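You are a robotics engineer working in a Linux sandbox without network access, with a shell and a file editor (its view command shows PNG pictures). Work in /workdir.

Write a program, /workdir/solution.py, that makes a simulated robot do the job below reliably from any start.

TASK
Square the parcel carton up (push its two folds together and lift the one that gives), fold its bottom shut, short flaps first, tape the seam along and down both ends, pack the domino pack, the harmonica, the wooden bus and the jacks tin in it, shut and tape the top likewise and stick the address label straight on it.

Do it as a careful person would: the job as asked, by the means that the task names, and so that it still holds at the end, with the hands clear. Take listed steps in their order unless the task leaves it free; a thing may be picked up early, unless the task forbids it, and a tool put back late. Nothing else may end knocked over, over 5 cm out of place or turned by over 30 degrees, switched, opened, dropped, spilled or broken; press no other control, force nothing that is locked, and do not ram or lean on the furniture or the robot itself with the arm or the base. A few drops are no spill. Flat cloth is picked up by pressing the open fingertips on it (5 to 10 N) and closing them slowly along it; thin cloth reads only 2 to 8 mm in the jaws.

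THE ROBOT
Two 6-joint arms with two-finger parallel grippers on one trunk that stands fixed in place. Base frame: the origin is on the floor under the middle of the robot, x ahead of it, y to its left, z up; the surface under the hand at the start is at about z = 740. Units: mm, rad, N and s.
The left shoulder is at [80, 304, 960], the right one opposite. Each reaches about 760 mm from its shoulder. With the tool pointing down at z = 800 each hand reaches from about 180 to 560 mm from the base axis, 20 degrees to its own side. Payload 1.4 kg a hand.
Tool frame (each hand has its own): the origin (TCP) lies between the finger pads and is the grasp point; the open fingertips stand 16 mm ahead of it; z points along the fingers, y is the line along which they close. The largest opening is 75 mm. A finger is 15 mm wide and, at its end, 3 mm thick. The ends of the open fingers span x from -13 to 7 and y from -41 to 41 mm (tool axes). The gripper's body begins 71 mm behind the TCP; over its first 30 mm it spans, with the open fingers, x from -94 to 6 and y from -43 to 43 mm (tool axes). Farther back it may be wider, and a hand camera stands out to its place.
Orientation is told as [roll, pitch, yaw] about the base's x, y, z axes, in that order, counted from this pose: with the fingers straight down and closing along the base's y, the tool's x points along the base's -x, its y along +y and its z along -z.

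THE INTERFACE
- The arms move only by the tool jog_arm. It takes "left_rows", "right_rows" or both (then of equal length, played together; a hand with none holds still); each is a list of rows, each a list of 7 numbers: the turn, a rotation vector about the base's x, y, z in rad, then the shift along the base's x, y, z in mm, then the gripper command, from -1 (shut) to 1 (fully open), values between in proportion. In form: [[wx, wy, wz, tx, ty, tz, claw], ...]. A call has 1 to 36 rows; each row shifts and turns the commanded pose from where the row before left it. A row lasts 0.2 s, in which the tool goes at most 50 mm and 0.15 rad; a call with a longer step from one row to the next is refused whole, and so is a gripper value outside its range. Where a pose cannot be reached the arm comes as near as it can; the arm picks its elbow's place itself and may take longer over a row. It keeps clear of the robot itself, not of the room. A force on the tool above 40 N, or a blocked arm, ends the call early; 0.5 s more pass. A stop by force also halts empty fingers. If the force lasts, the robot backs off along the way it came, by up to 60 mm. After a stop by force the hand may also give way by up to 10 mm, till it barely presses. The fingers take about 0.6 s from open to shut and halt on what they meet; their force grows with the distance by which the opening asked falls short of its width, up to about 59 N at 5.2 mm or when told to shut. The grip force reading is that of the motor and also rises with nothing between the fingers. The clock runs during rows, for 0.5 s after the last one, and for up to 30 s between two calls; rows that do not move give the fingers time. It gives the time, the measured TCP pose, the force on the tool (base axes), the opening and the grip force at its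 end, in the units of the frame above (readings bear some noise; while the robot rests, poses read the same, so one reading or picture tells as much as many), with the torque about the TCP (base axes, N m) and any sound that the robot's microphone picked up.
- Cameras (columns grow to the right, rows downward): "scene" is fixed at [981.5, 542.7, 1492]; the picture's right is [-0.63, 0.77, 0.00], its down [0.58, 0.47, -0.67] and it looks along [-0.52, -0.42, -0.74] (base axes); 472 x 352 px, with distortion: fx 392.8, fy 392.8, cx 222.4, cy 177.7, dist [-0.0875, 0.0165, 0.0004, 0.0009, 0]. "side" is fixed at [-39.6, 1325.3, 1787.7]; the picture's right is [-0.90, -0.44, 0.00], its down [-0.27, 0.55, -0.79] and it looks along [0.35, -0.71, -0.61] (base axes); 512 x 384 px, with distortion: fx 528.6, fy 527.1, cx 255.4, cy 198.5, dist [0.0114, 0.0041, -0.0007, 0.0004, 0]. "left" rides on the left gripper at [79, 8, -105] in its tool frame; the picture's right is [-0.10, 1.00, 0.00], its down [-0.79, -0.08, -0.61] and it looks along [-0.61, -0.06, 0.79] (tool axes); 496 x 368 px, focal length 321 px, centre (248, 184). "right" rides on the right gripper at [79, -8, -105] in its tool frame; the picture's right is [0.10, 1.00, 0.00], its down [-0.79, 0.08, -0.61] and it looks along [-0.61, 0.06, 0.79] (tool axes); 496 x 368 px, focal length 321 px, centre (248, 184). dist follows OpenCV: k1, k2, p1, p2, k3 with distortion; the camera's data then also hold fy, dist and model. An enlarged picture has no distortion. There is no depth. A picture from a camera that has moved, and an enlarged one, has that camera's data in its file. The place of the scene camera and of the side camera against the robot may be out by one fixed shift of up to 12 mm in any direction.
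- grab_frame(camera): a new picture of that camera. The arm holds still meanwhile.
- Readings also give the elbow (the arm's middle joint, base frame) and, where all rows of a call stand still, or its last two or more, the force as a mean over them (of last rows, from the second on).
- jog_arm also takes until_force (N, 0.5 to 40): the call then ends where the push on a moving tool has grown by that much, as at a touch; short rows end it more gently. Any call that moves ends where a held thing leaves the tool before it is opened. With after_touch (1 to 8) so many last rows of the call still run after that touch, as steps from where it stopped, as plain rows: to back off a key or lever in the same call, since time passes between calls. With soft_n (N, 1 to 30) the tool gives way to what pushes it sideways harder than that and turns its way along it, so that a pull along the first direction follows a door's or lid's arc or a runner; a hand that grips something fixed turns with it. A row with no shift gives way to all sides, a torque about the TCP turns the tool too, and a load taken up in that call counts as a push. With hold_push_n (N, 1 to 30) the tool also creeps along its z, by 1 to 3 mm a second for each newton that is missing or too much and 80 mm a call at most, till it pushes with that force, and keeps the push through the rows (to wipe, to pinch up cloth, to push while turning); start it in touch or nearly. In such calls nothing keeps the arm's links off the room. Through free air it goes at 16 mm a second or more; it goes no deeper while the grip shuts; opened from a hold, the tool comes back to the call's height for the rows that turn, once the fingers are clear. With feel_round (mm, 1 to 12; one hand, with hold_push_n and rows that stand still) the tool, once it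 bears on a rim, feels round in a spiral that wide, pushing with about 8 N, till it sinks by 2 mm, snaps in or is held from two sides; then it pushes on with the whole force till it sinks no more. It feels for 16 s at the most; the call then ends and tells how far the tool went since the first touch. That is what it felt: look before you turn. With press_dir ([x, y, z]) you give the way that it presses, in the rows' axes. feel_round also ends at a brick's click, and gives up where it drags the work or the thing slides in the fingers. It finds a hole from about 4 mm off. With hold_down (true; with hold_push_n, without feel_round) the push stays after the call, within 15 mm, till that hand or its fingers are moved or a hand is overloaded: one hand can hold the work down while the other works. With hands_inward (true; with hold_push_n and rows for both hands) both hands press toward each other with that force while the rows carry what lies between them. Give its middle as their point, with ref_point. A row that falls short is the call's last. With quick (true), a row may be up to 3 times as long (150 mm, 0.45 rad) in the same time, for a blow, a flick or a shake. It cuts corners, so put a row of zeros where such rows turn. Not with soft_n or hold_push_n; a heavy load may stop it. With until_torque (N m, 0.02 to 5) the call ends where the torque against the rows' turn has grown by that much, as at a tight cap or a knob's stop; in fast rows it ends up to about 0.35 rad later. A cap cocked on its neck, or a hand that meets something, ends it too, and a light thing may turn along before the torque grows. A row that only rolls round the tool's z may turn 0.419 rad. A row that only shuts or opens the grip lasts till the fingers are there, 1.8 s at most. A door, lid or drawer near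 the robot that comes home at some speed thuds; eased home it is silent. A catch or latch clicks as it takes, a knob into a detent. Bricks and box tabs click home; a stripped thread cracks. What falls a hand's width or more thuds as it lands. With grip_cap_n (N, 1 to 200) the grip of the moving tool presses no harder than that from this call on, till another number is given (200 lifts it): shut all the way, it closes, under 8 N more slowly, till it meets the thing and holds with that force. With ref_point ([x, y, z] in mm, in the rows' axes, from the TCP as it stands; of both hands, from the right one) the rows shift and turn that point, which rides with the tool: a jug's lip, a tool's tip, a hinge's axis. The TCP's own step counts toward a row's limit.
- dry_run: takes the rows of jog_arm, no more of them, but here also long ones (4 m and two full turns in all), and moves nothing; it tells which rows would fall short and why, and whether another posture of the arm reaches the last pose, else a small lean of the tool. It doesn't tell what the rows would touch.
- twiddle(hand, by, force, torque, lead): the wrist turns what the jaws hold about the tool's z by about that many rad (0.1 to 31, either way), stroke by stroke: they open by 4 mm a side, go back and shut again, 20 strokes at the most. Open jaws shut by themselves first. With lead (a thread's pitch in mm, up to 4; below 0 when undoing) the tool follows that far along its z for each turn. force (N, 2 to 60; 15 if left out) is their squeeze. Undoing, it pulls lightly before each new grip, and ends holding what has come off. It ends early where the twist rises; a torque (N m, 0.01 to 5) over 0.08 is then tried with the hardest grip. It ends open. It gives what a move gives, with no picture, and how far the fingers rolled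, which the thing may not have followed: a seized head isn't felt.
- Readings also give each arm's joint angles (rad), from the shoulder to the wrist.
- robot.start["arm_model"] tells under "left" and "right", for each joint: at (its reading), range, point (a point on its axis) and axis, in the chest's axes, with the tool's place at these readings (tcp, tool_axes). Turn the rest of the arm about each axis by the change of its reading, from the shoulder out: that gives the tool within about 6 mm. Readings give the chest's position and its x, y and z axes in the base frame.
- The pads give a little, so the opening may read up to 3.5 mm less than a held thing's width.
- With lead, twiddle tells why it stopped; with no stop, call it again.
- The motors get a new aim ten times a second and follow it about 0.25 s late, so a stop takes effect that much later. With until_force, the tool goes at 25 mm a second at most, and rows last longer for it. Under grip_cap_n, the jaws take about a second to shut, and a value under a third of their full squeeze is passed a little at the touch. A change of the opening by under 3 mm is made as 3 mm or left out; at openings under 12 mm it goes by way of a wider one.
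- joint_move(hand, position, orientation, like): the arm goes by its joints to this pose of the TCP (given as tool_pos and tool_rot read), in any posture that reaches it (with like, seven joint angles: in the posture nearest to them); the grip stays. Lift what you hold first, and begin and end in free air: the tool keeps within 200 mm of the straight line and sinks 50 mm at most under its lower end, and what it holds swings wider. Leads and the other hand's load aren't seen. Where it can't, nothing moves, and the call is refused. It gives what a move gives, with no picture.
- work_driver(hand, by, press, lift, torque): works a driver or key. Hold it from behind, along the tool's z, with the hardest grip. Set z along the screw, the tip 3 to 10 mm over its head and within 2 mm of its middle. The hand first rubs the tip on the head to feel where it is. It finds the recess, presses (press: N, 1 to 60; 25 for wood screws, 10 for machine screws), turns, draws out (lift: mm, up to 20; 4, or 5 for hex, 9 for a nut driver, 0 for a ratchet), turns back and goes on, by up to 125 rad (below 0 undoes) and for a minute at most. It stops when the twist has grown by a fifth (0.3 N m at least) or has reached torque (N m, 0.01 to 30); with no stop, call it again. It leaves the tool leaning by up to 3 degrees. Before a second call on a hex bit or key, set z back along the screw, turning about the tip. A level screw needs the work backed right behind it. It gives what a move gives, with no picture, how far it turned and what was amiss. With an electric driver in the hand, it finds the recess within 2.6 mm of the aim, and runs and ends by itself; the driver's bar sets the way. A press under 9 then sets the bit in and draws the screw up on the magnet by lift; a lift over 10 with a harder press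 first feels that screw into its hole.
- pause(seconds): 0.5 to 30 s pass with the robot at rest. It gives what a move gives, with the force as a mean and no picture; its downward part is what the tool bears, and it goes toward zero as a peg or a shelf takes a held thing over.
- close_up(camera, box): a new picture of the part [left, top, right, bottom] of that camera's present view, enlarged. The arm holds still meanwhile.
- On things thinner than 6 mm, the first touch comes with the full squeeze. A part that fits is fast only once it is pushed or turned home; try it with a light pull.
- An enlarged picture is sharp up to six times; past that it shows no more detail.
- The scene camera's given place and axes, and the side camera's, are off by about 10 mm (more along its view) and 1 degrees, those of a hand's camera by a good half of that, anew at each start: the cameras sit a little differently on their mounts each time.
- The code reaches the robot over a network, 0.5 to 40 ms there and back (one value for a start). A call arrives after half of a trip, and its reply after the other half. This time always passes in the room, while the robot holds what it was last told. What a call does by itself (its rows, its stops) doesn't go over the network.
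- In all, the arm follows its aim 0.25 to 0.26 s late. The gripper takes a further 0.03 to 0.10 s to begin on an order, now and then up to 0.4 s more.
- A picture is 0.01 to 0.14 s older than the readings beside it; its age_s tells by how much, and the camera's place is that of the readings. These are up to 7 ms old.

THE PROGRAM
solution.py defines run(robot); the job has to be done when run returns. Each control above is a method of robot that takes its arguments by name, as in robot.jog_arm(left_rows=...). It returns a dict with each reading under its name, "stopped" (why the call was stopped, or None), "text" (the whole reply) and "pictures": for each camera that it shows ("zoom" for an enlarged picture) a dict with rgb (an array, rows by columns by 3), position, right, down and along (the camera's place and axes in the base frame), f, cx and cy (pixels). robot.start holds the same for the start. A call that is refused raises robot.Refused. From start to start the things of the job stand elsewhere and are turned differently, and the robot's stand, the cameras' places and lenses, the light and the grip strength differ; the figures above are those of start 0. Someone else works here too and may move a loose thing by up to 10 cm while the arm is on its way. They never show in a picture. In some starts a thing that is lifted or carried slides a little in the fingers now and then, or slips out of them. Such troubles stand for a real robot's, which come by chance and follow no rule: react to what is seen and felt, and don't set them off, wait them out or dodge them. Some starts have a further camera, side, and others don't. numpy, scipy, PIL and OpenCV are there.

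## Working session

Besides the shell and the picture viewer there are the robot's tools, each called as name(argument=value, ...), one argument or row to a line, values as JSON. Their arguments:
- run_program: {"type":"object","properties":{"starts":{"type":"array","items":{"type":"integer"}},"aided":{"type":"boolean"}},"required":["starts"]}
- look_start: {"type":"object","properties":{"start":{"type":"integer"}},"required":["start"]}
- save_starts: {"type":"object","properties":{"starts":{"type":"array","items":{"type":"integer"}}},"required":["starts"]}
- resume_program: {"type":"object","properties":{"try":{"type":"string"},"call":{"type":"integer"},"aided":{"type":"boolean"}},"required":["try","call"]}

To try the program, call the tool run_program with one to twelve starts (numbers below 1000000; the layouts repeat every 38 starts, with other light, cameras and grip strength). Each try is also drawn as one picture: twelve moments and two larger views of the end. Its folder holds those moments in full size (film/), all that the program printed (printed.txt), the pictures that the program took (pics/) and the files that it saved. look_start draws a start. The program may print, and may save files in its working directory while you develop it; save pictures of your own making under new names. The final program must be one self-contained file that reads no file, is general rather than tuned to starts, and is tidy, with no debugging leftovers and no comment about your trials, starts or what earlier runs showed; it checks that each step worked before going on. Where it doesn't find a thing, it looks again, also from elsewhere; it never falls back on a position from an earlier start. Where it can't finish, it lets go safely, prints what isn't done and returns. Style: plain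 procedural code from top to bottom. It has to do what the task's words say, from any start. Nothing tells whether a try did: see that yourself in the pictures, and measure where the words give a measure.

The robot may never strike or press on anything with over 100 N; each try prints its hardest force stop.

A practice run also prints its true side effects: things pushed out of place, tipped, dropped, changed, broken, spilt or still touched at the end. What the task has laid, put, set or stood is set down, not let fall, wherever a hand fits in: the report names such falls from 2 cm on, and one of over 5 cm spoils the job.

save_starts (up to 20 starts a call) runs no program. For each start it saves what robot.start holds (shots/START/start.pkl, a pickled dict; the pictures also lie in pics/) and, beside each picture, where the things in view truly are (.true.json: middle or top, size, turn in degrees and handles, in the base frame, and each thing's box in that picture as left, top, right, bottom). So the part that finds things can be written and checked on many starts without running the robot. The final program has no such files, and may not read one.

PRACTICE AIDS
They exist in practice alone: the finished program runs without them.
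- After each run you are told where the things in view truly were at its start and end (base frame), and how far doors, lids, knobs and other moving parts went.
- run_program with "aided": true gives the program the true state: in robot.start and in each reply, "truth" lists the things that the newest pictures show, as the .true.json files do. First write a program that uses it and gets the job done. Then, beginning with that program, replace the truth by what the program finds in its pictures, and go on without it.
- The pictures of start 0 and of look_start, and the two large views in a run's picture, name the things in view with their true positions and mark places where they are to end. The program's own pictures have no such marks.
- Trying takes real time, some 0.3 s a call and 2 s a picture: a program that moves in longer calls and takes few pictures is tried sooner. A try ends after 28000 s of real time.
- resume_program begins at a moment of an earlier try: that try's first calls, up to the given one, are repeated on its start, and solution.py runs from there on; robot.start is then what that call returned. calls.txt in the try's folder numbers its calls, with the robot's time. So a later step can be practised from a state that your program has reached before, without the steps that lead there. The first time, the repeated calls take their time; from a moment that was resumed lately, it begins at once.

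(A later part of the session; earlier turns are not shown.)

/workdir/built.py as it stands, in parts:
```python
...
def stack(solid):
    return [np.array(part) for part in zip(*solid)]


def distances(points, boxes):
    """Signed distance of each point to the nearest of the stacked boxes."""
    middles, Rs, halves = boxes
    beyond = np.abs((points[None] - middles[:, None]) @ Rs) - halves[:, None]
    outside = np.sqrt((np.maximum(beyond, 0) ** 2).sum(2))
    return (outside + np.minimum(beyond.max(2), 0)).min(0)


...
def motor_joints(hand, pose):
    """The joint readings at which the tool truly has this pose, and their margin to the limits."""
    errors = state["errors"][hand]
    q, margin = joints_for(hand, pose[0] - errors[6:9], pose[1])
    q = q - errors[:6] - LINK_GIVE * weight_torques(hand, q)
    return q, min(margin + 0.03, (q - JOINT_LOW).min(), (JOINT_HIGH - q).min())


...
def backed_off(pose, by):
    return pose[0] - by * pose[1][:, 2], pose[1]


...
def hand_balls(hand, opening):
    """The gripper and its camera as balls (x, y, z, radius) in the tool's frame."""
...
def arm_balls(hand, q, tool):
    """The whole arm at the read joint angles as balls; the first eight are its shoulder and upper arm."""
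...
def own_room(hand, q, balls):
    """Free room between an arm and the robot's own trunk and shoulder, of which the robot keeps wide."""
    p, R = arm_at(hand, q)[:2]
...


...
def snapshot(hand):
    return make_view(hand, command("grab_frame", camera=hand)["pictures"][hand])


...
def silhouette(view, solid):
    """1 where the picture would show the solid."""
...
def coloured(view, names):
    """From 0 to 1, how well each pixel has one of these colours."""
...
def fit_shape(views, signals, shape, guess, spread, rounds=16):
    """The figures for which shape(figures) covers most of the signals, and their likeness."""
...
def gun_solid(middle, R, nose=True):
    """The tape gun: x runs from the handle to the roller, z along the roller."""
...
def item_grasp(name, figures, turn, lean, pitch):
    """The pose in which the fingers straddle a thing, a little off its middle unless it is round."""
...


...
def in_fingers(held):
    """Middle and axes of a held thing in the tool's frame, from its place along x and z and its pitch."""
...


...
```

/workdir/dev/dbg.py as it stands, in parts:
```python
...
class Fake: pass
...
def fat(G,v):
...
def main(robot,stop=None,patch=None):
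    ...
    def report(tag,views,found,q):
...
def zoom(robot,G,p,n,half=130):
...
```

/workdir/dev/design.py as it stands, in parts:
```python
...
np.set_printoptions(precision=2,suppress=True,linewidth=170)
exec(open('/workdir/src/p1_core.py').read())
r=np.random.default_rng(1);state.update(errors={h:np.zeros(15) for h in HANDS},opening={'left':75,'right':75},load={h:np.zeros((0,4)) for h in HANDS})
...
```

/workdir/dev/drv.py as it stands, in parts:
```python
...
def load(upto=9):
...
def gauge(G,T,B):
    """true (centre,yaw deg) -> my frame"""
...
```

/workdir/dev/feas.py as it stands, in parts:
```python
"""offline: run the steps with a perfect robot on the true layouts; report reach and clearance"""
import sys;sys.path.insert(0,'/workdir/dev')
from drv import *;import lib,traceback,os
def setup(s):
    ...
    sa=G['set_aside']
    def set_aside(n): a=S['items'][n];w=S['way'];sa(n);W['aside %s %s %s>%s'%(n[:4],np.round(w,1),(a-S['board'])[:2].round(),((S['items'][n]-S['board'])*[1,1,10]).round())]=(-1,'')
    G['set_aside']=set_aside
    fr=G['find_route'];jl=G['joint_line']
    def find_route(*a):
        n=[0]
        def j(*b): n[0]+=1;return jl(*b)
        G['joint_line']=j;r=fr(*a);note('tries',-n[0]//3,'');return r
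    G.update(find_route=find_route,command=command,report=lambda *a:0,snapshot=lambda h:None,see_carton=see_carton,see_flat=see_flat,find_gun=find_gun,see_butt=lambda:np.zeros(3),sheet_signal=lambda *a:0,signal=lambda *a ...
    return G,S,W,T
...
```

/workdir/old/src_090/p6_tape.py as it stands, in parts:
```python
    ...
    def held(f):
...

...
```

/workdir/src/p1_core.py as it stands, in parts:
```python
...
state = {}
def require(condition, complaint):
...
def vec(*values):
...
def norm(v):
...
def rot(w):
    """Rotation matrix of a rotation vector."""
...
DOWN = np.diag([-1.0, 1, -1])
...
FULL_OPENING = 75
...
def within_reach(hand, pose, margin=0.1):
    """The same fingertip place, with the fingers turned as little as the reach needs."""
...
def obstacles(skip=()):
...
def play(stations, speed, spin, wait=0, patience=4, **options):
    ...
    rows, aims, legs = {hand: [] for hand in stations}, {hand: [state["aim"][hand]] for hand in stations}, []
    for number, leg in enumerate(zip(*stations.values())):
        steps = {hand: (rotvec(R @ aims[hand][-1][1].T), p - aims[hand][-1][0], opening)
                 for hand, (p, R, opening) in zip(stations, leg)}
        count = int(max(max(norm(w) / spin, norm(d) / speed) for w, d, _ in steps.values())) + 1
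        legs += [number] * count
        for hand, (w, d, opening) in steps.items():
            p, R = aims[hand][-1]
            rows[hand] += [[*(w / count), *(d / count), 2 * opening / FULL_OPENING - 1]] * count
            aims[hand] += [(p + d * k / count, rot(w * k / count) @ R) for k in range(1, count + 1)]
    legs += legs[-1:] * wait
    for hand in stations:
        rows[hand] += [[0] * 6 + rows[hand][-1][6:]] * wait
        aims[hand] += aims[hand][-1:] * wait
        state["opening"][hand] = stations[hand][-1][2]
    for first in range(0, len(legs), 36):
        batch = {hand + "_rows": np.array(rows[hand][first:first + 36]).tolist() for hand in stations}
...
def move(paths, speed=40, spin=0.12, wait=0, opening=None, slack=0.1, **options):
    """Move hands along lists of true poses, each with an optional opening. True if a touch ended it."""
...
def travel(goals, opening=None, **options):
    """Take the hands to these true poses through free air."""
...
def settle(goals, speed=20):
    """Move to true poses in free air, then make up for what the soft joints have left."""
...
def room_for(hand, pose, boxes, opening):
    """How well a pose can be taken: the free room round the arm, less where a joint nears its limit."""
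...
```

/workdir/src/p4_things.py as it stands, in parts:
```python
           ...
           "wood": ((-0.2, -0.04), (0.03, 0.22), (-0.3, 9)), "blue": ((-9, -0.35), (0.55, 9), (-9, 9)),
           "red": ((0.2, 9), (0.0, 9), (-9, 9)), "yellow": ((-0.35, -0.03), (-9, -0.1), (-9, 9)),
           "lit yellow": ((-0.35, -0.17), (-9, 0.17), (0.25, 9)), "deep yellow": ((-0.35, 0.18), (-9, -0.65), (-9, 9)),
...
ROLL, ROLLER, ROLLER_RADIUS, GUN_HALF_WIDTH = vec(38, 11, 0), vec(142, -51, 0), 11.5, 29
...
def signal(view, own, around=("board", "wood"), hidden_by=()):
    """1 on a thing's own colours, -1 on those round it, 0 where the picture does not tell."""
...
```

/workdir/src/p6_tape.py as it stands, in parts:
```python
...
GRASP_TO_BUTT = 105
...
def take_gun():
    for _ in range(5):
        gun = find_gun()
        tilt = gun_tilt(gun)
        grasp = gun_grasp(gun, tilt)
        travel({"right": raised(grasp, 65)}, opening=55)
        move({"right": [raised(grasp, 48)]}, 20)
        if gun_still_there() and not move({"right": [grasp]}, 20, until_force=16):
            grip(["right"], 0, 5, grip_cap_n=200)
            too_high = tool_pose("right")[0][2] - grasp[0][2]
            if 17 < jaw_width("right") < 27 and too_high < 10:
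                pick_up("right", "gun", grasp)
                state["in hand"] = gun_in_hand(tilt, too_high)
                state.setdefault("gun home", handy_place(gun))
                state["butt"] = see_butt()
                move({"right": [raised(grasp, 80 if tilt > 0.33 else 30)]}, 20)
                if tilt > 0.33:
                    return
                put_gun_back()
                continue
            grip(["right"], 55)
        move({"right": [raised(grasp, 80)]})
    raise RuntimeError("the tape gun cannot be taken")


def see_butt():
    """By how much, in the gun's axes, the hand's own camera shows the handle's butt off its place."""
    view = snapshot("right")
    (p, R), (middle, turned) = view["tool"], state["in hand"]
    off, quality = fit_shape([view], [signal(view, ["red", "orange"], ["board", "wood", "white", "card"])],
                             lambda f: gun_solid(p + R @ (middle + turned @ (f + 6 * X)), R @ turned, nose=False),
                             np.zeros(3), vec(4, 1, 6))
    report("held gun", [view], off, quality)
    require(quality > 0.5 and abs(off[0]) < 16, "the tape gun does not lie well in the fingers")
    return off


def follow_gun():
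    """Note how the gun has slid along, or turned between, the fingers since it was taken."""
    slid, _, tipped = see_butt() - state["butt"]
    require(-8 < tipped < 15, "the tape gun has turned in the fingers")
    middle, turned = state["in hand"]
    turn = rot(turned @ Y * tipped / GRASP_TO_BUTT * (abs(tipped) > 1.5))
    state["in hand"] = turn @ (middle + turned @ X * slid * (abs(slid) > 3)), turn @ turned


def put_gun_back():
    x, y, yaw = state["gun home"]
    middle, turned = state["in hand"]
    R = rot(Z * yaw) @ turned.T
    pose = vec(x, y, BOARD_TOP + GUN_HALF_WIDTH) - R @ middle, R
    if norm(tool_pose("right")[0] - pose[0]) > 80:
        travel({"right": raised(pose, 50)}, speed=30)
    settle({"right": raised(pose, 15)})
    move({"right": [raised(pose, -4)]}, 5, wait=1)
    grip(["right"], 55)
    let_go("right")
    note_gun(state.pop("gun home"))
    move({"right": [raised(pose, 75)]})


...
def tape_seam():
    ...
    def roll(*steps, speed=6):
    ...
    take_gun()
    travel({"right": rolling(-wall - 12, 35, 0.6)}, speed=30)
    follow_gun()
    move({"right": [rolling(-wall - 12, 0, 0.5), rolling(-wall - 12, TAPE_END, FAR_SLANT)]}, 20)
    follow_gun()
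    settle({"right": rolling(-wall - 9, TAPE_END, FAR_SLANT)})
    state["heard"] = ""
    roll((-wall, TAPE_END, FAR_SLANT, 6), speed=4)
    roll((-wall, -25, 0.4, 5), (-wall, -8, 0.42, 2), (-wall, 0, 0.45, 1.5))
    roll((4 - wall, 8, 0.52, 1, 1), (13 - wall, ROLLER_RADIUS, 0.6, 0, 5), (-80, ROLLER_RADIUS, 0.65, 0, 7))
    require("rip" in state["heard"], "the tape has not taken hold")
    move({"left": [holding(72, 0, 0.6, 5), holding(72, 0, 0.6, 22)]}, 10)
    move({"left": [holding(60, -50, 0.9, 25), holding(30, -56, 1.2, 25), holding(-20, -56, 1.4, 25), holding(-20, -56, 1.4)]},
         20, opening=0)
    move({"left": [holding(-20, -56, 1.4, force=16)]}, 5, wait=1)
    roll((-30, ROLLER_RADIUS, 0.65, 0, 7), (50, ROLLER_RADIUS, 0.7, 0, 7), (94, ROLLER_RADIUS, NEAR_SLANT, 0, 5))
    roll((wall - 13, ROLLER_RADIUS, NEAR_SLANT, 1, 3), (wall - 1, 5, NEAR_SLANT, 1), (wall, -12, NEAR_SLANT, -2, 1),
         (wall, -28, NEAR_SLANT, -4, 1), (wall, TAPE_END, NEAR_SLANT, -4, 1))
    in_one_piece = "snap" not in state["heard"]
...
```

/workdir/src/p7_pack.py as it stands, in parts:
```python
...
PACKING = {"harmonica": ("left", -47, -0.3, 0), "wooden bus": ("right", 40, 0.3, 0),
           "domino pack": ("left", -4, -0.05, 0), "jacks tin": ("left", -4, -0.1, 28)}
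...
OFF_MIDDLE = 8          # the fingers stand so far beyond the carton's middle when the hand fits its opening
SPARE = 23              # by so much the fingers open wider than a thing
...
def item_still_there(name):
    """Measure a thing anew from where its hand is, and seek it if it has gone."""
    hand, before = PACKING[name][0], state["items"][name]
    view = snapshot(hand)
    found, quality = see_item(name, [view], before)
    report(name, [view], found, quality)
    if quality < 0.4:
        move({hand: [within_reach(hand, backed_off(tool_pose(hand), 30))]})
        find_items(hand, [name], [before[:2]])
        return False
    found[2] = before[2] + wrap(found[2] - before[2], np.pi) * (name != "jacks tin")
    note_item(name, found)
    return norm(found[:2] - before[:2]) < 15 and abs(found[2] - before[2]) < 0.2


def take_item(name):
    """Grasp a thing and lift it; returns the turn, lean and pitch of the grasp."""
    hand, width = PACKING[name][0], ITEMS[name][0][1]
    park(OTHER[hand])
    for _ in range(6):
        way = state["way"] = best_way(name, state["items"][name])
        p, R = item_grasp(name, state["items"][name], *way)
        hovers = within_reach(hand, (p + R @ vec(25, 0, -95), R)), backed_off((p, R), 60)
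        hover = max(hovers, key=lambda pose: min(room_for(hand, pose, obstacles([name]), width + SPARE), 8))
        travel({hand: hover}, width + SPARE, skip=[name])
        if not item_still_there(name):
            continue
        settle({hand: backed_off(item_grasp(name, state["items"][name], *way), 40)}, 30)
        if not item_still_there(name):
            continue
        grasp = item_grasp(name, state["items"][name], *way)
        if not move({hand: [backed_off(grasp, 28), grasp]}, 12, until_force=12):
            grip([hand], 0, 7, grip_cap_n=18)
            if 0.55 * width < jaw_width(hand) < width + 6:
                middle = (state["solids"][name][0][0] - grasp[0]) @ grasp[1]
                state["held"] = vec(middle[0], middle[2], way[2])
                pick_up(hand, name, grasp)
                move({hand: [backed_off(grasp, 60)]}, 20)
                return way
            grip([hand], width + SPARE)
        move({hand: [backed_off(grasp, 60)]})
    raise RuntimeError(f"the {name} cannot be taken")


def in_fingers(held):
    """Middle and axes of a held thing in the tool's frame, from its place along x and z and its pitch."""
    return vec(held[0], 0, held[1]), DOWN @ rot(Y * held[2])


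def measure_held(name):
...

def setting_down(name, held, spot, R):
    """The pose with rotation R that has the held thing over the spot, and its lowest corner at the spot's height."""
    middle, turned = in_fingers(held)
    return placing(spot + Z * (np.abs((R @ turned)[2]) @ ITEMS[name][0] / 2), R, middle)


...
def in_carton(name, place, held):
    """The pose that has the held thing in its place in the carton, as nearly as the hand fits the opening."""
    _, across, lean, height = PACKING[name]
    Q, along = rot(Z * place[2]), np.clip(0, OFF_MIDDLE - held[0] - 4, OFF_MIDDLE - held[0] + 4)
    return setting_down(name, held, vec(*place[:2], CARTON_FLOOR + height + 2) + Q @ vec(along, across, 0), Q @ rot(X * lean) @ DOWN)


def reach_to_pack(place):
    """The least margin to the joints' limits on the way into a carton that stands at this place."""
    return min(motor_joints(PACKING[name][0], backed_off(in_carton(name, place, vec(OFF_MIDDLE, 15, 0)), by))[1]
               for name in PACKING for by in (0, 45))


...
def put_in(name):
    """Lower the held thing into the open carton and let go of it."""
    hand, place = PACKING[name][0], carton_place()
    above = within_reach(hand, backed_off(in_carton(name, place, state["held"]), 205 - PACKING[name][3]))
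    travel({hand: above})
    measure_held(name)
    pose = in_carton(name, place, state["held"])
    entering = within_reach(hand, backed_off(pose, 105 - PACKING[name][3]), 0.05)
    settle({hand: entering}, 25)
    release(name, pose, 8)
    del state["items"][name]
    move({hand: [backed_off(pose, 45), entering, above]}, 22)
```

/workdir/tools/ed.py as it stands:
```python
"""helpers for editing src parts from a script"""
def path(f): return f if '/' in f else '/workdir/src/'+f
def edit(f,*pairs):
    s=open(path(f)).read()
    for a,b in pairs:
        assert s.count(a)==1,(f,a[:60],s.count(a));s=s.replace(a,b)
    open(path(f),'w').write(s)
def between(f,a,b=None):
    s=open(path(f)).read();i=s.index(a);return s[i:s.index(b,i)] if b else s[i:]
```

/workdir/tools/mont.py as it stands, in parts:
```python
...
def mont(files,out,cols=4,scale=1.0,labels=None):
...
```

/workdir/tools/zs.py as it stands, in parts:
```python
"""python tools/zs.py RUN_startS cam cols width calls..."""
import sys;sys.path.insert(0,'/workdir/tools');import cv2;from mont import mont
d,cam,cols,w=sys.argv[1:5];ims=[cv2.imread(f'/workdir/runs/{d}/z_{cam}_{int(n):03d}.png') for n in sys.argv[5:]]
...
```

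View /workdir/v/a.png

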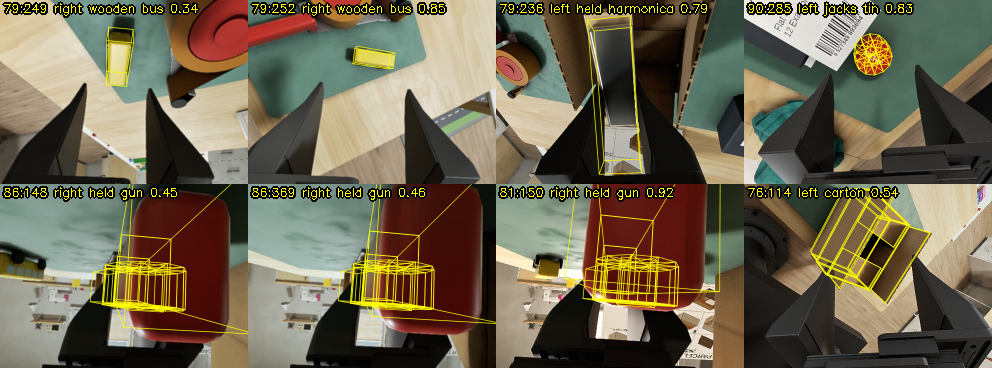

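```bash
cd /workdir; cat > /tmp/fw.py <<'E'
import sys;sys.path.insert(0,'/workdir/dev');sys.path.insert(0,'/workdir/tools')
from dbg import *
G=load();globals().update({k:v for k,v in G.items() if k not in('load','overlay')})
R=pickle.load(open('/workdir/runs/094_start90/rep/285_jacks_tin.pkl','rb'));state.update(R['state'])
n='jacks tin';print(state['items'][n],R['found'],state['way'],state['label'],state['solids']['feeder'][0][0],[(k,t['centre'],t['yaw']) for k,t in R['all'].items() if 'label' in k])
f=R['found'].copy();f[2]=state['items'][n][2]
for h in(95,60,40,20,0):
    q,m=motor_joints('left',backed_off(item_grasp(n,f,*state['way']),h));b=arm_balls('left',q,hand_balls('left',75))
    print(h,q,round(m,2),round(own_room('left',q,b)),{k:round((distances(b[4:,:3],stack(s))-b[4:,3]).min()) for k,s in state['solids'].items() if k in('label','feeder','table')})
print(R['views'][0]['tool'][1])
E
python3 /tmp/fw.py; cat > /tmp/hs.py <<'E'
import sys;sys.path.insert(0,'/workdir/dev');sys.path.insert(0,'/workdir/tools')
from dbg import *
G=load();globals().update({k:v for k,v in G.items() if k not in('load','overlay')})
for n in ITEMS:
  print(n)
  for f in sorted(glob.glob('/workdir/runs/09[34]*/rep/*held_%s.pkl'%n.replace(' ','_'))):
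    R=pickle.load(open(f,'rb'));state.update(R['state']);v=fat(G,R['views'][0]);p,Q=v['tool']
    if n not in R['T']: continue
    t=R['T'][n];g=gauge(G,R['all'],state['board']);c=g(dict(centre=t['centre'],yaw=0))[0]
    m0,Q0=in_fingers(state['held']);m1,Q1,_=R['found'][0]
    e0=(p+Q@m0-c)@Q;e1=(m1-c)@Q;t0=np.degrees(np.arccos((Q@Q0)[2,2]));t1=np.degrees(np.arccos(min(1,Q1[2,2])))
    print(' %s n(%d,%d,%d) f(%d,%d,%d)'%(f[16:25].replace('_start',':'),e0[0],e0[2],t0-t['tilt'],e1[0],e1[2],t1-t['tilt']),end=';')
  print()
E
python3 /tmp/hs.py
```

```text
[332.  374.8   2.4] [332.  374.9   3.1] (np.float64(0.0), np.float64(0.11811023622047244), 0) [425.  354.6  -0. ] [458.  354.3 786.5] [('address label', [427.0, 356.0, 824.0], -92.0), ('label feeder', [460.0, 355.0, 786.0], -92.0)]
95 [-0.5  0.2  2.   1.   1.5  1.9] 0.11 105 {'table': 103, 'label': 33, 'feeder': 40}
60 [-0.4  0.3  2.1  0.9  1.5  2. ] 0.1 90 {'table': 68, 'label': 14, 'feeder': 28}
40 [-0.4  0.3  2.2  0.8  1.5  2. ] 0.1 84 {'table': 48, 'label': 15, 'feeder': 26}
20 [-0.4  0.4  2.2  0.7  1.5  2. ] 0.1 80 {'table': 28, 'label': 17, 'feeder': 22}
0 [-0.4  0.4  2.2  0.6  1.5  2. ] 0.09 79 {'table': 8, 'label': 18, 'feeder': 20}
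[[ 0.7 -0.7 -0.1]
 [-0.7 -0.7 -0.1]
 [ 0.   0.1 -1. ]]
domino pack
 3:40 n(-4,1,-1) f(-1,0,0); 3:45 n(-4,2,0) f(-1,0,0); 3:46 n(-6,0,0) f(-3,0,0); 3:50 n(-3,0,0) f(-3,1,0); 3:67 n(-1,3,0) f(-2,2,0); 3:71 n(-2,0,0) f(0,-1,0); 4:77 n(-7,1,0) f(-6,0,0); 4:80 n(-2,0,0) f(-3,0,0); 4:81 n(0,-1,0) f(-1,1,1); 4:82 n(2,-4,-3) f(1,-1,-4); 4:85 n(-1,0,0) f(-1,0,0); 4:86 n(0,1,0) f(-1,1,0); 4:87 n(-4,1,0) f(-2,-1,-1); 4:89 n(-2,1,-14) f(-1,-4,-10); 4:90 n(-4,2,-2) f(-4,1,-1); 4:91 n(-1,-2,0) f(-3,-4,0);
jacks tin
 3:40 n(-6,2,0) f(-3,2,6); 3:45 n(-1,2,0) f(-5,1,10); 3:46 n(-4,-3,1) f(-5,-1,2); 3:50 n(-4,0,0) f(-4,1,0); 3:67 n(-2,0,0) f(-4,3,0); 3:71 n(-1,-1,4) f(0,-1,6); 4:77 n(-4,1,4) f(-6,1,4); 4:80 n(-5,-1,0) f(-8,1,4); 4:81 n(0,1,0) f(-4,1,-1); 4:82 n(-1,1,0) f(0,1,5); 4:85 n(-4,-1,-7) f(0,-1,-5); 4:86 n(-1,-1,0) f(-2,1,0); 4:87 n(-2,0,-14) f(-2,-3,-14); 4:89 n(-7,-1,0) f(-3,0,1); 4:91 n(-1,-1,5) f(-5,-2,7);
wooden bus
 3:40 n(-2,1,1) f(-4,2,0); 3:45 n(-2,-1,0) f(-4,0,-1); 3:46 n(-1,2,0) f(-5,0,-1); 3:50 n(-3,2,0) f(-4,4,0); 3:67 n(-4,0,1) f(-4,-3,0); 3:71 n(-1,2,0) f(0,0,0); 4:77 n(-6,2,0) f(-5,-1,1); 4:80 n(-3,-7,-9) f(-4,3,-10); 4:81 n(-2,1,0) f(-2,1,0); 4:82 n(-1,0,1) f(-4,5,1); 4:85 n(-3,1,0) f(-4,1,1); 4:86 n(-1,-1,0) f(-6,5,0); 4:87 n(-3,-3,0) f(-2,-2,0); 4:89 n(-2,4,0) f(-1,3,0); 4:90 n(-6,2,0) f(-8,3,-1); 4:91 n(-3,-2,0) f(-4,0,-1);
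harmonica
 3:40 n(-1,0,0) f(-5,-13,8); 3:45 n(-3,2,0) f(-1,0,0); 3:46 n(-2,2,0) f(1,-8,1); 3:50 n(-6,1,0) f(-3,-1,1); 3:67 n(-2,3,0) f(-8,-5,12); 3:71 n(-2,1,0) f(-4,5,1); 4:77 n(-7,-2,0) f(-6,-5,2); 4:79 n(-5,2,1) f(-3,-20,24); 4:80 n(-5,0,0) f(-2,-22,17); 4:81 n(-2,0,0) f(-5,2,1); 4:82 n(-1,1,0) f(3,-22,19); 4:85 n(-4,2,1) f(-2,-20,20); 4:86 n(-2,2,0) f(-2,-21,11); 4:87 n(-2,2,0) f(0,-26,13); 4:89 n(-5,-3,1) f(-1,-13,1); 4:90 n(-6,3,8) f(-5,-16,17); 4:91 n(-5,-1,0) f(-5,-10,2);
```

```bash
cd /workdir; cat > solution.py <<'E'
import sys;sys.path.insert(0,'/workdir/dev')
import dbg,numpy as np
def run(robot):
    def patch(G):
        c=G['command']
        def command(name,**k):
            r=c(name,**k)
            if name=='jog_arm' and 'left_rows' in k: print(len(k['left_rows']),np.round(k['left_rows'][0],2),r['left_joint angles'])
            if name=='grab_frame': dbg.zoom(robot,G,np.array([340,370,850.]),1,220)
            if r.get('stopped'):
                print(r['text'][:700]);dbg.zoom(robot,G,np.array([340,370,850.]),2,220);raise KeyError
            return r
        G['command']=command
    dbg.main(robot,patch=patch)
E
```

```text
(no output)
```

resume_program(
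  try="094_start90",
  call=282,
  aided=true,
)

```text
start 90: the program ran to its end; ended at 782 s after 10 calls; force stops 1, the hardest at 58 N; side effects: parcel label is still touched; picture: runs/095_start90/film.png
truly, at the start (base frame, mm): parcel carton middle [353.0, 120.0, 751.0], turned -91.0 degrees; domino pack middle [242.0, 479.0, 763.0], turned -151.0 degrees; parcel carton inside top [313.0, 121.0, 827.0], turned -91.0 degrees; harmonica middle [219.0, 308.0, 759.0], turned -77.0 degrees; wooden bus middle [288.0, -402.0, 764.0], turned 35.0 degrees; jacks tin middle [335.0, 373.0, 763.0], turned -4.0 degrees; address label middle [426.0, 354.0, 824.0], turned -91.0 degrees; parcel carton back bottom flap middle [266.0, -28.0, 760.0], turned to 0.0 degrees (shut 90.0, open 0.0); parcel carton back wall middle [349.0, -30.0, 760.0], turned to 178.0 degrees (shut 90.0, open 0.0); packing board middle [351.0, 45.0, 744.0], turned -91.0 degrees; parcel carton front bottom flap middle [269.0, 122.0, 751.0], turned to 0.0 degrees (shut 90.0, open 0.0); parcel carton left bottom flap middle [274.0, 157.0, 757.0], turned to 0.0 degrees (shut 90.0, open 0.0); parcel carton left wall middle [354.0, 155.0, 757.0], turned to 2.0 degrees (shut 90.0, open 0.0); parcel carton back top flap middle [433.0, -32.0, 760.0], turned to 0.0 degrees (shut 90.0, open 0.0); label feeder middle [459.0, 353.0, 786.0], turned -91.0 degrees; parcel carton front top flap middle [437.0, 118.0, 751.0], turned to 0.0 degrees (shut 90.0, open 0.0)
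truly, at the end (base frame, mm): parcel carton middle [375.0, 63.0, 796.0], turned 20.0 degrees; domino pack middle [406.0, -9.0, 770.0], turned -160.0 degrees; harmonica middle [424.0, -55.0, 766.0], turned 20.0 degrees; jacks tin middle [335.0, 373.0, 763.0], turned -4.0 degrees; address label middle [427.0, 356.0, 824.0], turned -92.0 degrees; label feeder middle [460.0, 355.0, 786.0], turned -92.0 degrees; teal painting shirt middle [331.0, 629.0, 772.0], its own corners (two of the hem, then the upper outer ends) [[246.0, 615.0, 742.0], [323.0, 633.0, 741.0], [379.0, 531.0, 741.0], [274.0, 703.0, 741.0]], the middle of its top edge [421.0, 602.0, 742.0], 20% lying open; parcel carton front top flap middle [376.0, 62.0, 880.0], turned to 1.5 degrees (shut 90.0, open 0.0); red tape gun middle [373.0, -253.0, 778.0], turned -1.0 degrees; packing board middle [351.0, 45.0, 744.0], turned -91.0 degrees; parcel carton back top flap middle [434.0, -78.0, 880.0], turned to 1.5 degrees (shut 90.0, open 0.0); parcel carton right top flap middle [510.0, 31.0, 876.0], turned to -0.0 degrees (shut 90.0, open 0.0); parcel carton right wall middle [510.0, 31.0, 796.0], turned to 87.5 degrees (shut 90.0, open 0.0); parcel carton left top flap middle [301.0, -46.0, 876.0], turned to 1.2 degrees (shut 90.0, open 0.0); parcel carton back wall middle [435.0, -79.0, 796.0], turned to 92.5 degrees (shut 90.0, open 0.0); parcel carton left wall middle [300.0, -47.0, 796.0], turned to 87.5 degrees (shut 90.0, open 0.0)
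truly, parts that move: parcel carton back bottom flap turns from 90 (shut) to 0 (open) degrees: 0 at the start, -4.2 to 90.4 on the way, 90.3 at the end; parcel carton back wall turns from 90 (shut) to 0 (open) degrees: 178 at the start, 49.5 to 178 on the way, 92.5 at the end; parcel carton front bottom flap turns from 90 (shut) to 0 (open) degrees: 0 at the start, -2.1 to 90.4 on the way, 90.3 at the end; parcel carton left bottom flap turns from 90 (shut) to 0 (open) degrees: 0 at the start, -0.8 to 156 on the way, 90 at the end; parcel carton left wall turns from 90 (shut) to 0 (open) degrees: 2 at the start, 2 to 130.5 on the way, 87.5 at the end; parcel carton back top flap turns from 90 (shut) to 0 (open) degrees: 0 at the start, -1.4 to 4.5 on the way, 1.5 at the end; parcel carton front top flap turns from 90 (shut) to 0 (open) degrees: 0 at the start, 0 to 5 on the way, 1.5 at the end; parcel carton left top flap turns from 90 (shut) to 0 (open) degrees: 0 at the start, 0 to 1.2 on the way, 1.2 at the end
27 [ 0.   0.   0.1  6.9  5.4 -7.5  1. ] [-0.379, 0.265, 0.0, 1.979, 1.033, 1.501, 1.932]
3 [  0.    0.    0.   -7.    3.9 -19.3   1. ] [-0.433, 0.274, 0.0, 2.115, 0.874, 1.445, 1.944]
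time_s: 781.9
left_tool_pos: [349.4, 365.9, 842.3]
left_tool_rot: [0.159, 0.072, 2.389]
left_force: [-0.4, -0.6, 6.2]
left_ft_torque: [0.2, -0.21, 0.06]
left_grip_width: 74.8
left_gripper_force: 0.0
left_joint angles: [-0.433, 0.274, 0.0, 2.115, 0.874, 1.445, 1.944]
left_elbow: [143.0, 338.2, 1213.9]
right_tool_pos: [334.7, -385.4, 1061.6]
right_tool_rot: [-0.025, -0.346, -0.283]
right_force: [0.1, 0.1, -0.2]
right_ft_torque: [-0.02, 0.03, -0.02]
right_grip_width: 75.0
right_gripper_force: 0.0
right_joint angles: [-0.288, -0.045, 0.0, 1.538, 1.304, 1.593, -0.003]
right_elbow: [68.0, -302.2, 1224.1]
left joints allow a turn about the tool's z of: [4.189, 0.0]
chest position: [-0.2, 0.0, 960.1
CRASH pack the jacks tin KeyError()
```

```bash
cd /workdir; ls runs/095_start90/; python3 - <<'E'
import sys,glob,cv2;sys.path.insert(0,'/workdir/tools')
from mont import mont
fs=sorted(glob.glob('/workdir/runs/095_start90/z_*.png'));mont([cv2.imread(f) for f in fs],'/workdir/v/a.png',2,0.9,[f[-16:] for f in fs])
E
```

```text
calls.txt
ck
film
film.png
log.txt
pics
printed.txt
rep
solution.py
z_scene_001.png
z_scene_002.png
z_side_001.png
z_side_002.png
```

View /workdir/v/a.png

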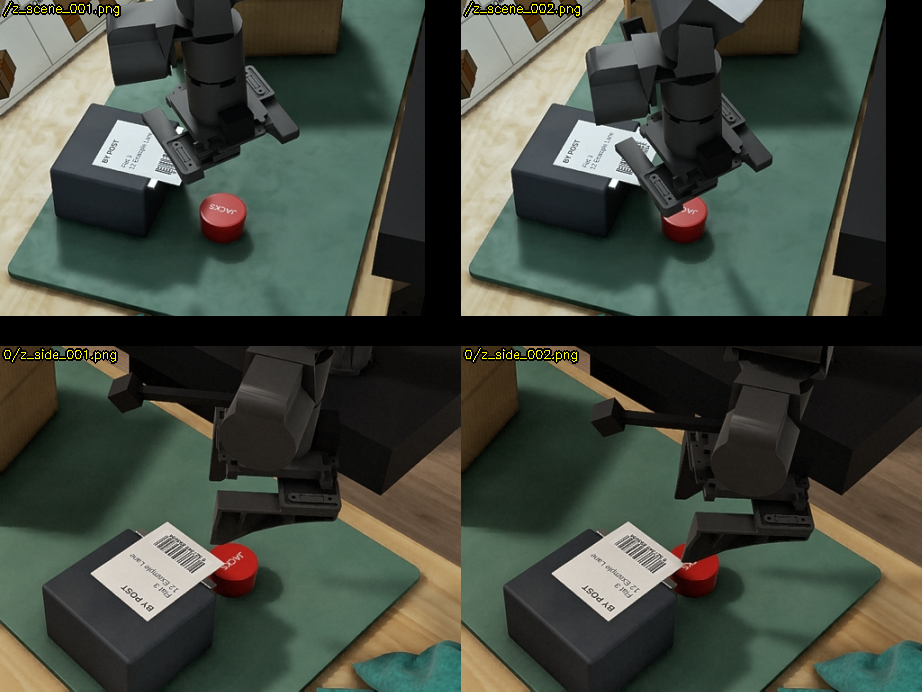

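```bash
cd /workdir; cat > /tmp/gb.py <<'E'
import sys;sys.path.insert(0,'/workdir/dev');sys.path.insert(0,'/workdir/tools')
from dbg import *
G=load();globals().update({k:v for k,v in G.items() if k not in('load','overlay')})
last=None
for f in sorted(glob.glob('/workdir/runs/094*/rep/*held_gun.pkl')):
    R=pickle.load(open(f,'rb'));state.update(R['state']);v=fat(G,R['views'][0]);p,Q=v['tool']
    base=R['T']['red tape gun']['centre'][2]<790
    if base: m,t=state['in hand'];print('\n'+f[23:33].replace('/rep/',':'),end=' ')
    s=(2*coloured(v,['red'])-1)*v['free']
    off,q=fit_shape([v],[s],lambda f:gun_solid(p+Q@(m+t@(f+6*X)),Q@t)[:3],np.zeros(3),vec(4,2,6))
    print('%5.1f %4.1f %4.1f q%.2f [%.1f] |'%(*off,q,np.degrees(np.arccos((Q@t)[2,2]))-R['T']['red tape gun']['tilt']),end=' ')
E
OMP_NUM_THREADS=1 timeout 500 python3 /tmp/gb.py
```

```text
76:155   7.2 -0.4  4.1 q0.41 [0.5] |   3.3 -0.6  1.0 q0.94 [-0.5] |   3.7 -0.5  0.8 q0.95 [-0.5] | 
77:198   1.8  2.5  2.5 q0.86 [0.2] |   1.9  1.7  2.4 q0.94 [0.2] |   1.4  1.4  3.6 q0.93 [-0.6] | 
77:389   3.0  1.8  2.3 q0.88 [0.4] |   1.4  0.9  3.4 q0.93 [-0.2] |   1.4  0.8  3.2 q0.93 [0.0] | 
79:150  -0.3  0.8  0.6 q0.80 [0.5] | 
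79:171   1.0  0.7  3.3 q0.85 [0.6] |  -0.4  0.9  1.3 q0.93 [-0.2] |   6.1  2.3  2.5 q0.96 [-0.7] | 
80:138   0.8  0.4 -0.4 q0.77 [0.3] |  -0.0  1.2 -0.7 q0.94 [-0.1] |  -0.5  0.9 -0.7 q0.92 [0.6] | 
80:328   2.2  0.2 -1.3 q0.78 [0.5] |   1.2  0.7 -1.4 q0.94 [-0.4] |   0.8  0.8 -1.3 q0.93 [-0.0] | 
81:150   0.7  1.3  3.2 q0.85 [0.5] |   0.6  0.8  1.8 q0.92 [-0.1] |   0.8  1.2  2.0 q0.90 [-0.4] | 
81:365  -0.5  0.5  2.9 q0.83 [0.3] |  -0.3  0.1  1.5 q0.91 [-0.4] |  -0.6  0.4  1.5 q0.88 [-0.2] | 
82:145  15.4  4.9  1.0 q0.89 [0.4] |   1.3  0.3  0.4 q0.94 [-0.3] |   1.4  0.1  0.9 q0.93 [-0.4] | 
82:353  15.4  4.5  2.1 q0.88 [0.6] |   2.0 -0.1  1.2 q0.94 [-0.5] |   1.9  0.1  1.2 q0.92 [-0.2] | 
85:155   0.1 -1.9  1.8 q0.81 [0.4] |   0.7 -0.7  2.2 q0.94 [-0.5] |   1.2 -0.5  2.2 q0.95 [-0.5] | 
85:341  -1.0 -1.2  2.1 q0.79 [0.5] |  -0.9 -0.9  2.5 q0.92 [-0.4] |   0.6 -0.0  1.5 q0.95 [-0.8] | 
86:148  26.2 19.2 10.8 q0.36 [0.3] | 
86:177  21.0 14.8  8.9 q0.64 [0.6] |   1.6  3.5 -0.0 q0.83 [-0.2] |   1.9  3.7 -0.1 q0.83 [-0.5] | 
86:369  33.7 25.1 10.8 q0.58 [0.5] | 
86:399  17.4 11.0 19.2 q0.39 [0.7] | 
86:429  27.6 24.0 12.4 q0.67 [1.0] | 
87:133   0.2  1.2  0.1 q0.88 [0.6] |   0.1  1.1 -0.2 q0.93 [-0.7] |  -0.3  0.9 -0.4 q0.93 [-0.6] | 
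87:348   1.7  0.3 -0.2 q0.89 [0.3] |   1.5  1.1  7.1 q0.91 [-3.1] |   1.8  0.7  7.1 q0.93 [-3.7] | 
89:137  -0.8 -1.8  2.0 q0.81 [0.7] |  -2.2 -0.9  0.0 q0.97 [-0.2] |  -1.8 -1.3 -0.8 q0.97 [-0.5] | 
89:353  -0.4 -0.2  1.2 q0.82 [0.5] |  -0.6  0.2 -0.8 q0.97 [0.3] |  -0.9  0.4 -1.2 q0.96 [-0.7] | 
90:161 -26.3  2.3 -6.6 q0.86 [0.5] | 
90:175   1.8 -0.1  1.0 q0.78 [0.3] |   1.1  2.2  1.2 q0.76 [-0.2] |   1.1  2.3  0.7 q0.77 [-0.5] | 
91:145   0.9  0.3  9.4 q0.64 [0.4] |   0.0  0.1  2.4 q0.88 [0.0] |  -0.0  0.2  1.3 q0.89 [0.2] | 
91:337  -1.6  1.4 10.3 q0.70 [0.7] |  -2.7  0.9  3.5 q0.78 [-0.4] |  -2.3  0.8  3.7 q0.60 [-0.4] | 
```

```bash
cd /workdir; cat > /tmp/gb.py <<'E'
import sys;sys.path.insert(0,'/workdir/dev');sys.path.insert(0,'/workdir/tools')
from dbg import *;from mont import mont
G=load();globals().update({k:v for k,v in G.items() if k not in('load','overlay')});ims=[];lab=[]
for a in('86/rep/148','86/rep/181','91/rep/343','90/rep/179'):
    R=pickle.load(open('/workdir/runs/094_start%s_held_gun.pkl'%a,'rb'));state.update(R['state']);v=fat(G,R['views'][0]);p,Q=v['tool'];m,t=state['in hand']
    s=(2*coloured(v,['red'])-1)*v['free'];sil=silhouette(v,gun_solid(p+Q@(m+t@(6*X)),Q@t)[:3])
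    ims+=[v['rgb'][...,::-1].astype('u1'),np.dstack([s*100+128,s*100+128,sil*255]).astype('u1')];lab+=[a,'']
    print(v['rgb'][100,330],v['tints'][100,330],v['rgb'][250,330],v['tints'][250,330])
mont(ims,'/workdir/v/a.png',4,0.5,lab)
E
python3 /tmp/gb.py
```

```text
[77. 19. 12.] [ 1.3  0.  -1.8] [71.  9.  5.] [ 1.8  0.1 -2.3]
[151.  39.  32.] [ 1.3  0.2 -1.2] [147.  46.  38.] [ 1.1  0.2 -1.1]
[6. 0. 0.] [ 0.4  0.3 -3.1] [8. 1. 0.] [ 0.5  0.2 -3. ]
[197.  81.  74.] [ 0.6  0.3 -0.5] [56. 51. 50.] [-0.2  0.4 -0.9]
```

View /workdir/v/a.png

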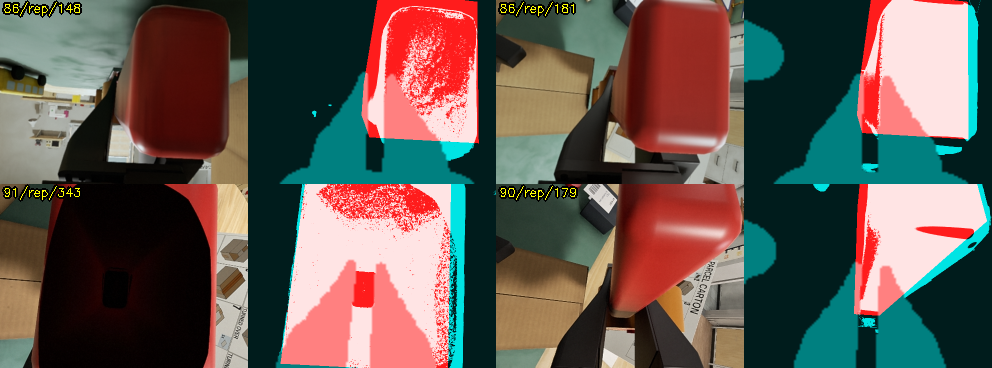

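```bash
cd /workdir; cat > /tmp/e.py <<'E'
import sys;sys.path.insert(0,'/workdir/tools')
from ed import *
edit('p1_core.py',("2 * opening / FULL_OPENING - 1]","min(2 * opening / FULL_OPENING - 1, 1)]"))
edit('p4_things.py',('''"red": ((0.2, 9), (0.0, 9), (-9, 9)), "yellow"''','''"red": ((0.2, 9), (0.0, 9), (-9, 9)), "deep red": ((0.7, 9), (-9, 9), (-9, 9)),
           "yellow"'''))
edit('p6_tape.py',
(between('p6_tape.py','def see_butt','def put_gun_back'),
'''def follow_gun():
    """Note how the gun has slid or turned between the fingers; the hand's own camera shows the handle's butt."""
    view = snapshot("right")
    (p, R), (middle, turned) = view["tool"], state["in hand"]
    off, quality = fit_shape([view], [signal(view, ["red", "deep red", "orange"], ["board", "wood", "white", "card"])],
                             lambda f: gun_solid(p + R @ (middle + turned @ (f + 6 * X)), R @ turned, nose=False),
                             np.zeros(3), vec(4, 1, 6))
    report("held gun", [view], off, quality)
    require(quality > 0.35 and abs(off[0]) < 16 and -8 < off[2] < 16, "the tape gun no longer lies well in the fingers")
    turn = rot(turned @ Y * np.interp(off[2], (-8, -2, 3.5, 6, 16), (-9, 0, 0, 5, 15)) / GRASP_TO_BUTT)
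    state["in hand"] = turn @ (middle + turned @ X * off[0] * (abs(off[0]) > 4)), turn @ turned


'''),
("""                state["butt"] = see_butt()
""",""),
("""    roll((-wall, -25, 0.4, 5), (-wall, -8, 0.42, 2), (-wall, 0, 0.45, 1.5))
    roll((4 - wall, 8, 0.52, 1, 1), (13 - wall, ROLLER_RADIUS, 0.6, 0, 5), (-80, ROLLER_RADIUS, 0.65, 0, 7))
""","""    roll((-wall, -25, 0.4, 5), (-wall, -8, 0.42, 2), (-wall, 6, 0.45, 1.5))
    roll((3 - wall, 17, 0.52, 0.5), (13 - wall, 19, 0.58), (22 - wall, ROLLER_RADIUS, 0.6, 0, 5), (-80, ROLLER_RADIUS, 0.65, 0, 7))
"""))
edit('p7_pack.py',
("""    if quality < 0.4:
""","""    if quality < (0.1 if norm(found[:2] - before[:2]) < 8 else 0.4):
"""),
("""        hover = max(hovers, key=lambda pose: min(room_for(hand, pose, obstacles([name]), width + SPARE), 8))
        travel({hand: hover}, width + SPARE, skip=[name])
        if not item_still_there(name):
            continue
        settle({hand: backed_off(item_grasp(name, state["items"][name], *way), 40)}, 30)
""","""        hover = max(hovers, key=lambda pose: min(room_for(hand, pose, obstacles([name]), width + SPARE), 8))
        travel({hand: hover}, width + SPARE, skip=[name])
        if not item_still_there(name):
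            continue
        grasp = item_grasp(name, state["items"][name], *way)
        move({hand: [within_reach(hand, backed_off(grasp, 80 if hover is hovers[0] else 60), 0.03)]}, 20)
        settle({hand: backed_off(grasp, 40)})
"""),
("""                middle = (state["solids"][name][0][0] - grasp[0]) @ grasp[1]
                state["held"] = vec(middle[0], middle[2], way[2])
""","""                state["held"] = (state["solids"][name][0][0] - grasp[0]) @ grasp[1] * vec(1, 0, 1), DOWN @ rot(Y * way[2])
"""),
(between('p7_pack.py','def in_fingers','def setting_down'),''),
("""    \"\"\"The pose with rotation R that has the held thing over the spot, and its lowest corner at the spot's height.\"\"\"
    middle, turned = in_fingers(held)
""","""    \"\"\"The pose with rotation R that has a thing, held so in the tool's frame, over the spot and down at its height.\"\"\"
    middle, turned = held
"""),
("np.clip(0, OFF_MIDDLE - held[0] - 4, OFF_MIDDLE - held[0] + 4)","OFF_MIDDLE - held[0][0]"),
("""    Q, along = rot(Z * place[2]), OFF_MIDDLE - held[0][0]
""","""    Q, along = rot(Z * place[2]), np.clip(0, *(OFF_MIDDLE - held[0][0] + vec(-4, 4)))
"""),
("vec(OFF_MIDDLE, 15, 0)), by)","(vec(OFF_MIDDLE, 0, 15), DOWN)), by)"),
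("""    above = within_reach(hand, backed_off(in_carton(name, place, state["held"]), 205 - PACKING[name][3]))
    travel({hand: above})
    measure_held(name)
    pose = in_carton(name, place, state["held"])
    entering = within_reach(hand, backed_off(pose, 105 - PACKING[name][3]), 0.05)
""","""    pose = in_carton(name, place, state["held"])
    above = within_reach(hand, backed_off(pose, 205 - PACKING[name][3]))
    entering = within_reach(hand, backed_off(pose, 105 - PACKING[name][3]), 0.05)
    travel({hand: above})
"""))
E
python3 /tmp/e.py; sed -i 's/see_butt=lambda:np.zeros(3)/follow_gun=lambda:0/' dev/feas.py; python3 tools/lg.py 094 77 62-100 | cut -c1-170; python3 tools/lg.py 094 all "hanging|label q.* tilt 0$|degrees" | grep -v "^\[[0-9]*\] label q" | tr '\n' ' '
```

```text
##### 77
[63] flat q0.98 no truth KeyError('parcel carton')
  [64] lr l [366. 144. 798.] F[ 1. -2. -0.] w0.4 r [360. -69. 811.] F[ 2.  1. -0.] w74.8
  [65] lr l [341. 154. 785.] F[ 1. -1. -2.] w0.4 r [338. -79. 806.] F[ 2. -0. -0.] w74.8
  [66] l l [342. 150. 750.] F[ 0. -1.  6.] w0.2
  [67] r r [342. -79. 775.] F[-1. -1.  7.] w74.5
  [68] l l [341. 150. 756.] F[ 1. -0. -0.] w0.4
  [69] l l [343. 150. 758.] F[ 1. -2. -2.] w0.4
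  [70] l l [364. 148. 757.] F[-2.  1.  5.] w0.6
  [71] l l [356. 148. 749.] F[-1. -1.  9.] w0.0
  [72] r r [346. -59. 778.] F[-2. -0.  2.] w74.8
  [73] r r [384. 147. 892.] F[-1. -1.  1.] w74.8
  [75] r r [359.  31. 906.] F[ 2.  2. -2.] w74.8
  [76] r r [355. -18. 919.] F[ 1.  2. -0.] w74.8
  [77] r r [345. -57. 987.] F[-0.  0. -2.] w74.8
  [78] l l [327. 183. 939.] F[ 0.  0. -2.] w0.4
  [79] lr l [ 394.  269. 1096.] F[ 0. -2.  0.] w75.0 r [ 362.  -29. 1088.] F[-1. -1. -2.] w74.8
[81] carton q0.96 lying [467.3  65.4] 73.1 sh 3.5 fl [0. 0. 0. 0.] | err [ 1.1  0.3 -1. ] -0.5 wz 0.00 TRUE sh 2.0 fl [0, -99, 0, 0]
!! [81] Could not raise the fold: the fold has not stayed up raise_tube:67 require:24
  [82] l l [ 394.  269. 1096.] F[-0.  1.  1.] w75.0
  [83] l l [ 374.  279. 1199.] F[-1.  1. -2.] w75.0
  [84] r r [ 362.  -29. 1088.] F[-1. -0.  0.] w74.8
  [85] r r [ 356.  -61. 1184.] F[-2.  1. -2.] w74.8
  [86] l l [ 330.  374. 1039.] F[1. 0. 1.] w75.0
  [87] r r [ 331. -385. 1048.] F[-1.  1. -0.] w74.8
  [88] lr l [ 393.  221. 1027.] F[ 1. -0.  0.] w75.0 r [ 397.  -83. 1034.] F[-1. -1. -1.] w74.8
[90] carton q0.98 lying [469.1  66.3] 73.3 sh 3.2 fl [-1.  1. -4.  3.] | err [ 2.9  1.  -1.4] -0.1 wz 0.02 TRUE sh 2.0 fl [0, 0, 0, 0]
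  [91] lr l [422. 175. 950.] F[-2.  2. -1.] w75.0 r [442. -72. 941.] F[-3.  0.  0.] w74.8
[93] flat q0.98 no truth KeyError('parcel carton')
  [94] lr l [495. 182. 805.] F[-3.  2. -0.] w2.3 r [422. -46. 804.] F[ 2.  2. -1.] w0.0
  [95] lr l [491. 185. 758.] F[-3.  0.  5.] w0.0 r [423. -48. 760.] F[0. 0. 9.] w0.0
  [96] lr l [485. 184. 756.] F[3. 0. 6.] w0.0 r [428. -50. 761.] F[-2.  0. 10.] w0.0
  [97] lr l [477. 187. 757.] F[ 4. -0.  5.] w0.0 r [432. -51. 761.] F[-2. -1. 10.] w0.0
  [98] lr l [477. 187. 757.] F[ 3. -0.  6.] w0.0 r [432. -51. 760.] F[ 3.  3. 10.] w0.0
  [99] lr l [476. 188. 806.] F[-0. -0. -2.] w0.0 r [434. -50. 809.] F[ 0. -0. -0.] w0.0
  [100] lr l [415. 176. 947.] F[-0.  0. -0.] w74.8 r [438. -76. 940.] F[-0.  0. -1.] w74.5
##### 76 ##### 77 [432] hanging label q0.74 [-32.  13.   0.  69.  91.] !! [465] The label lies 1 degrees off the seam's line. ##### 79 ##### 80 [373] hanging label q0.81 [-32.  10.   1.  72.  84.] !! [405] The label lies 4 degrees off the seam's line. ##### 81 [410] hanging label q0.68 [-31.  10.   2.  63.  85.] !! [442] The label lies 4 degrees off the seam's line. ##### 82 [398] hanging label q0.73 [-29.  12.  -0.  63.  90.] !! [431] The label lies 0 degrees off the seam's line. ##### 85 [386] hanging label q0.72 [-31.  16.   0.  63.  90.] !! [419] The label lies 1 degrees off the seam's line. ##### 86 ##### 87 [393] hanging label q0.69 [-28.  15.  -0.  62.  87.] !! [426] The label lies 1 degrees off the seam's line. ##### 89 [398] hanging label q0.71 [-30.  14.   1.  65.  86.] !! [431] The label lies 4 degrees off the seam's line. ##### 90 ##### 91 [381] hanging label q0.72 [-30.  12.   0.  63.  86.] !! [414] The label lies 2 degrees off the seam's line. 
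```

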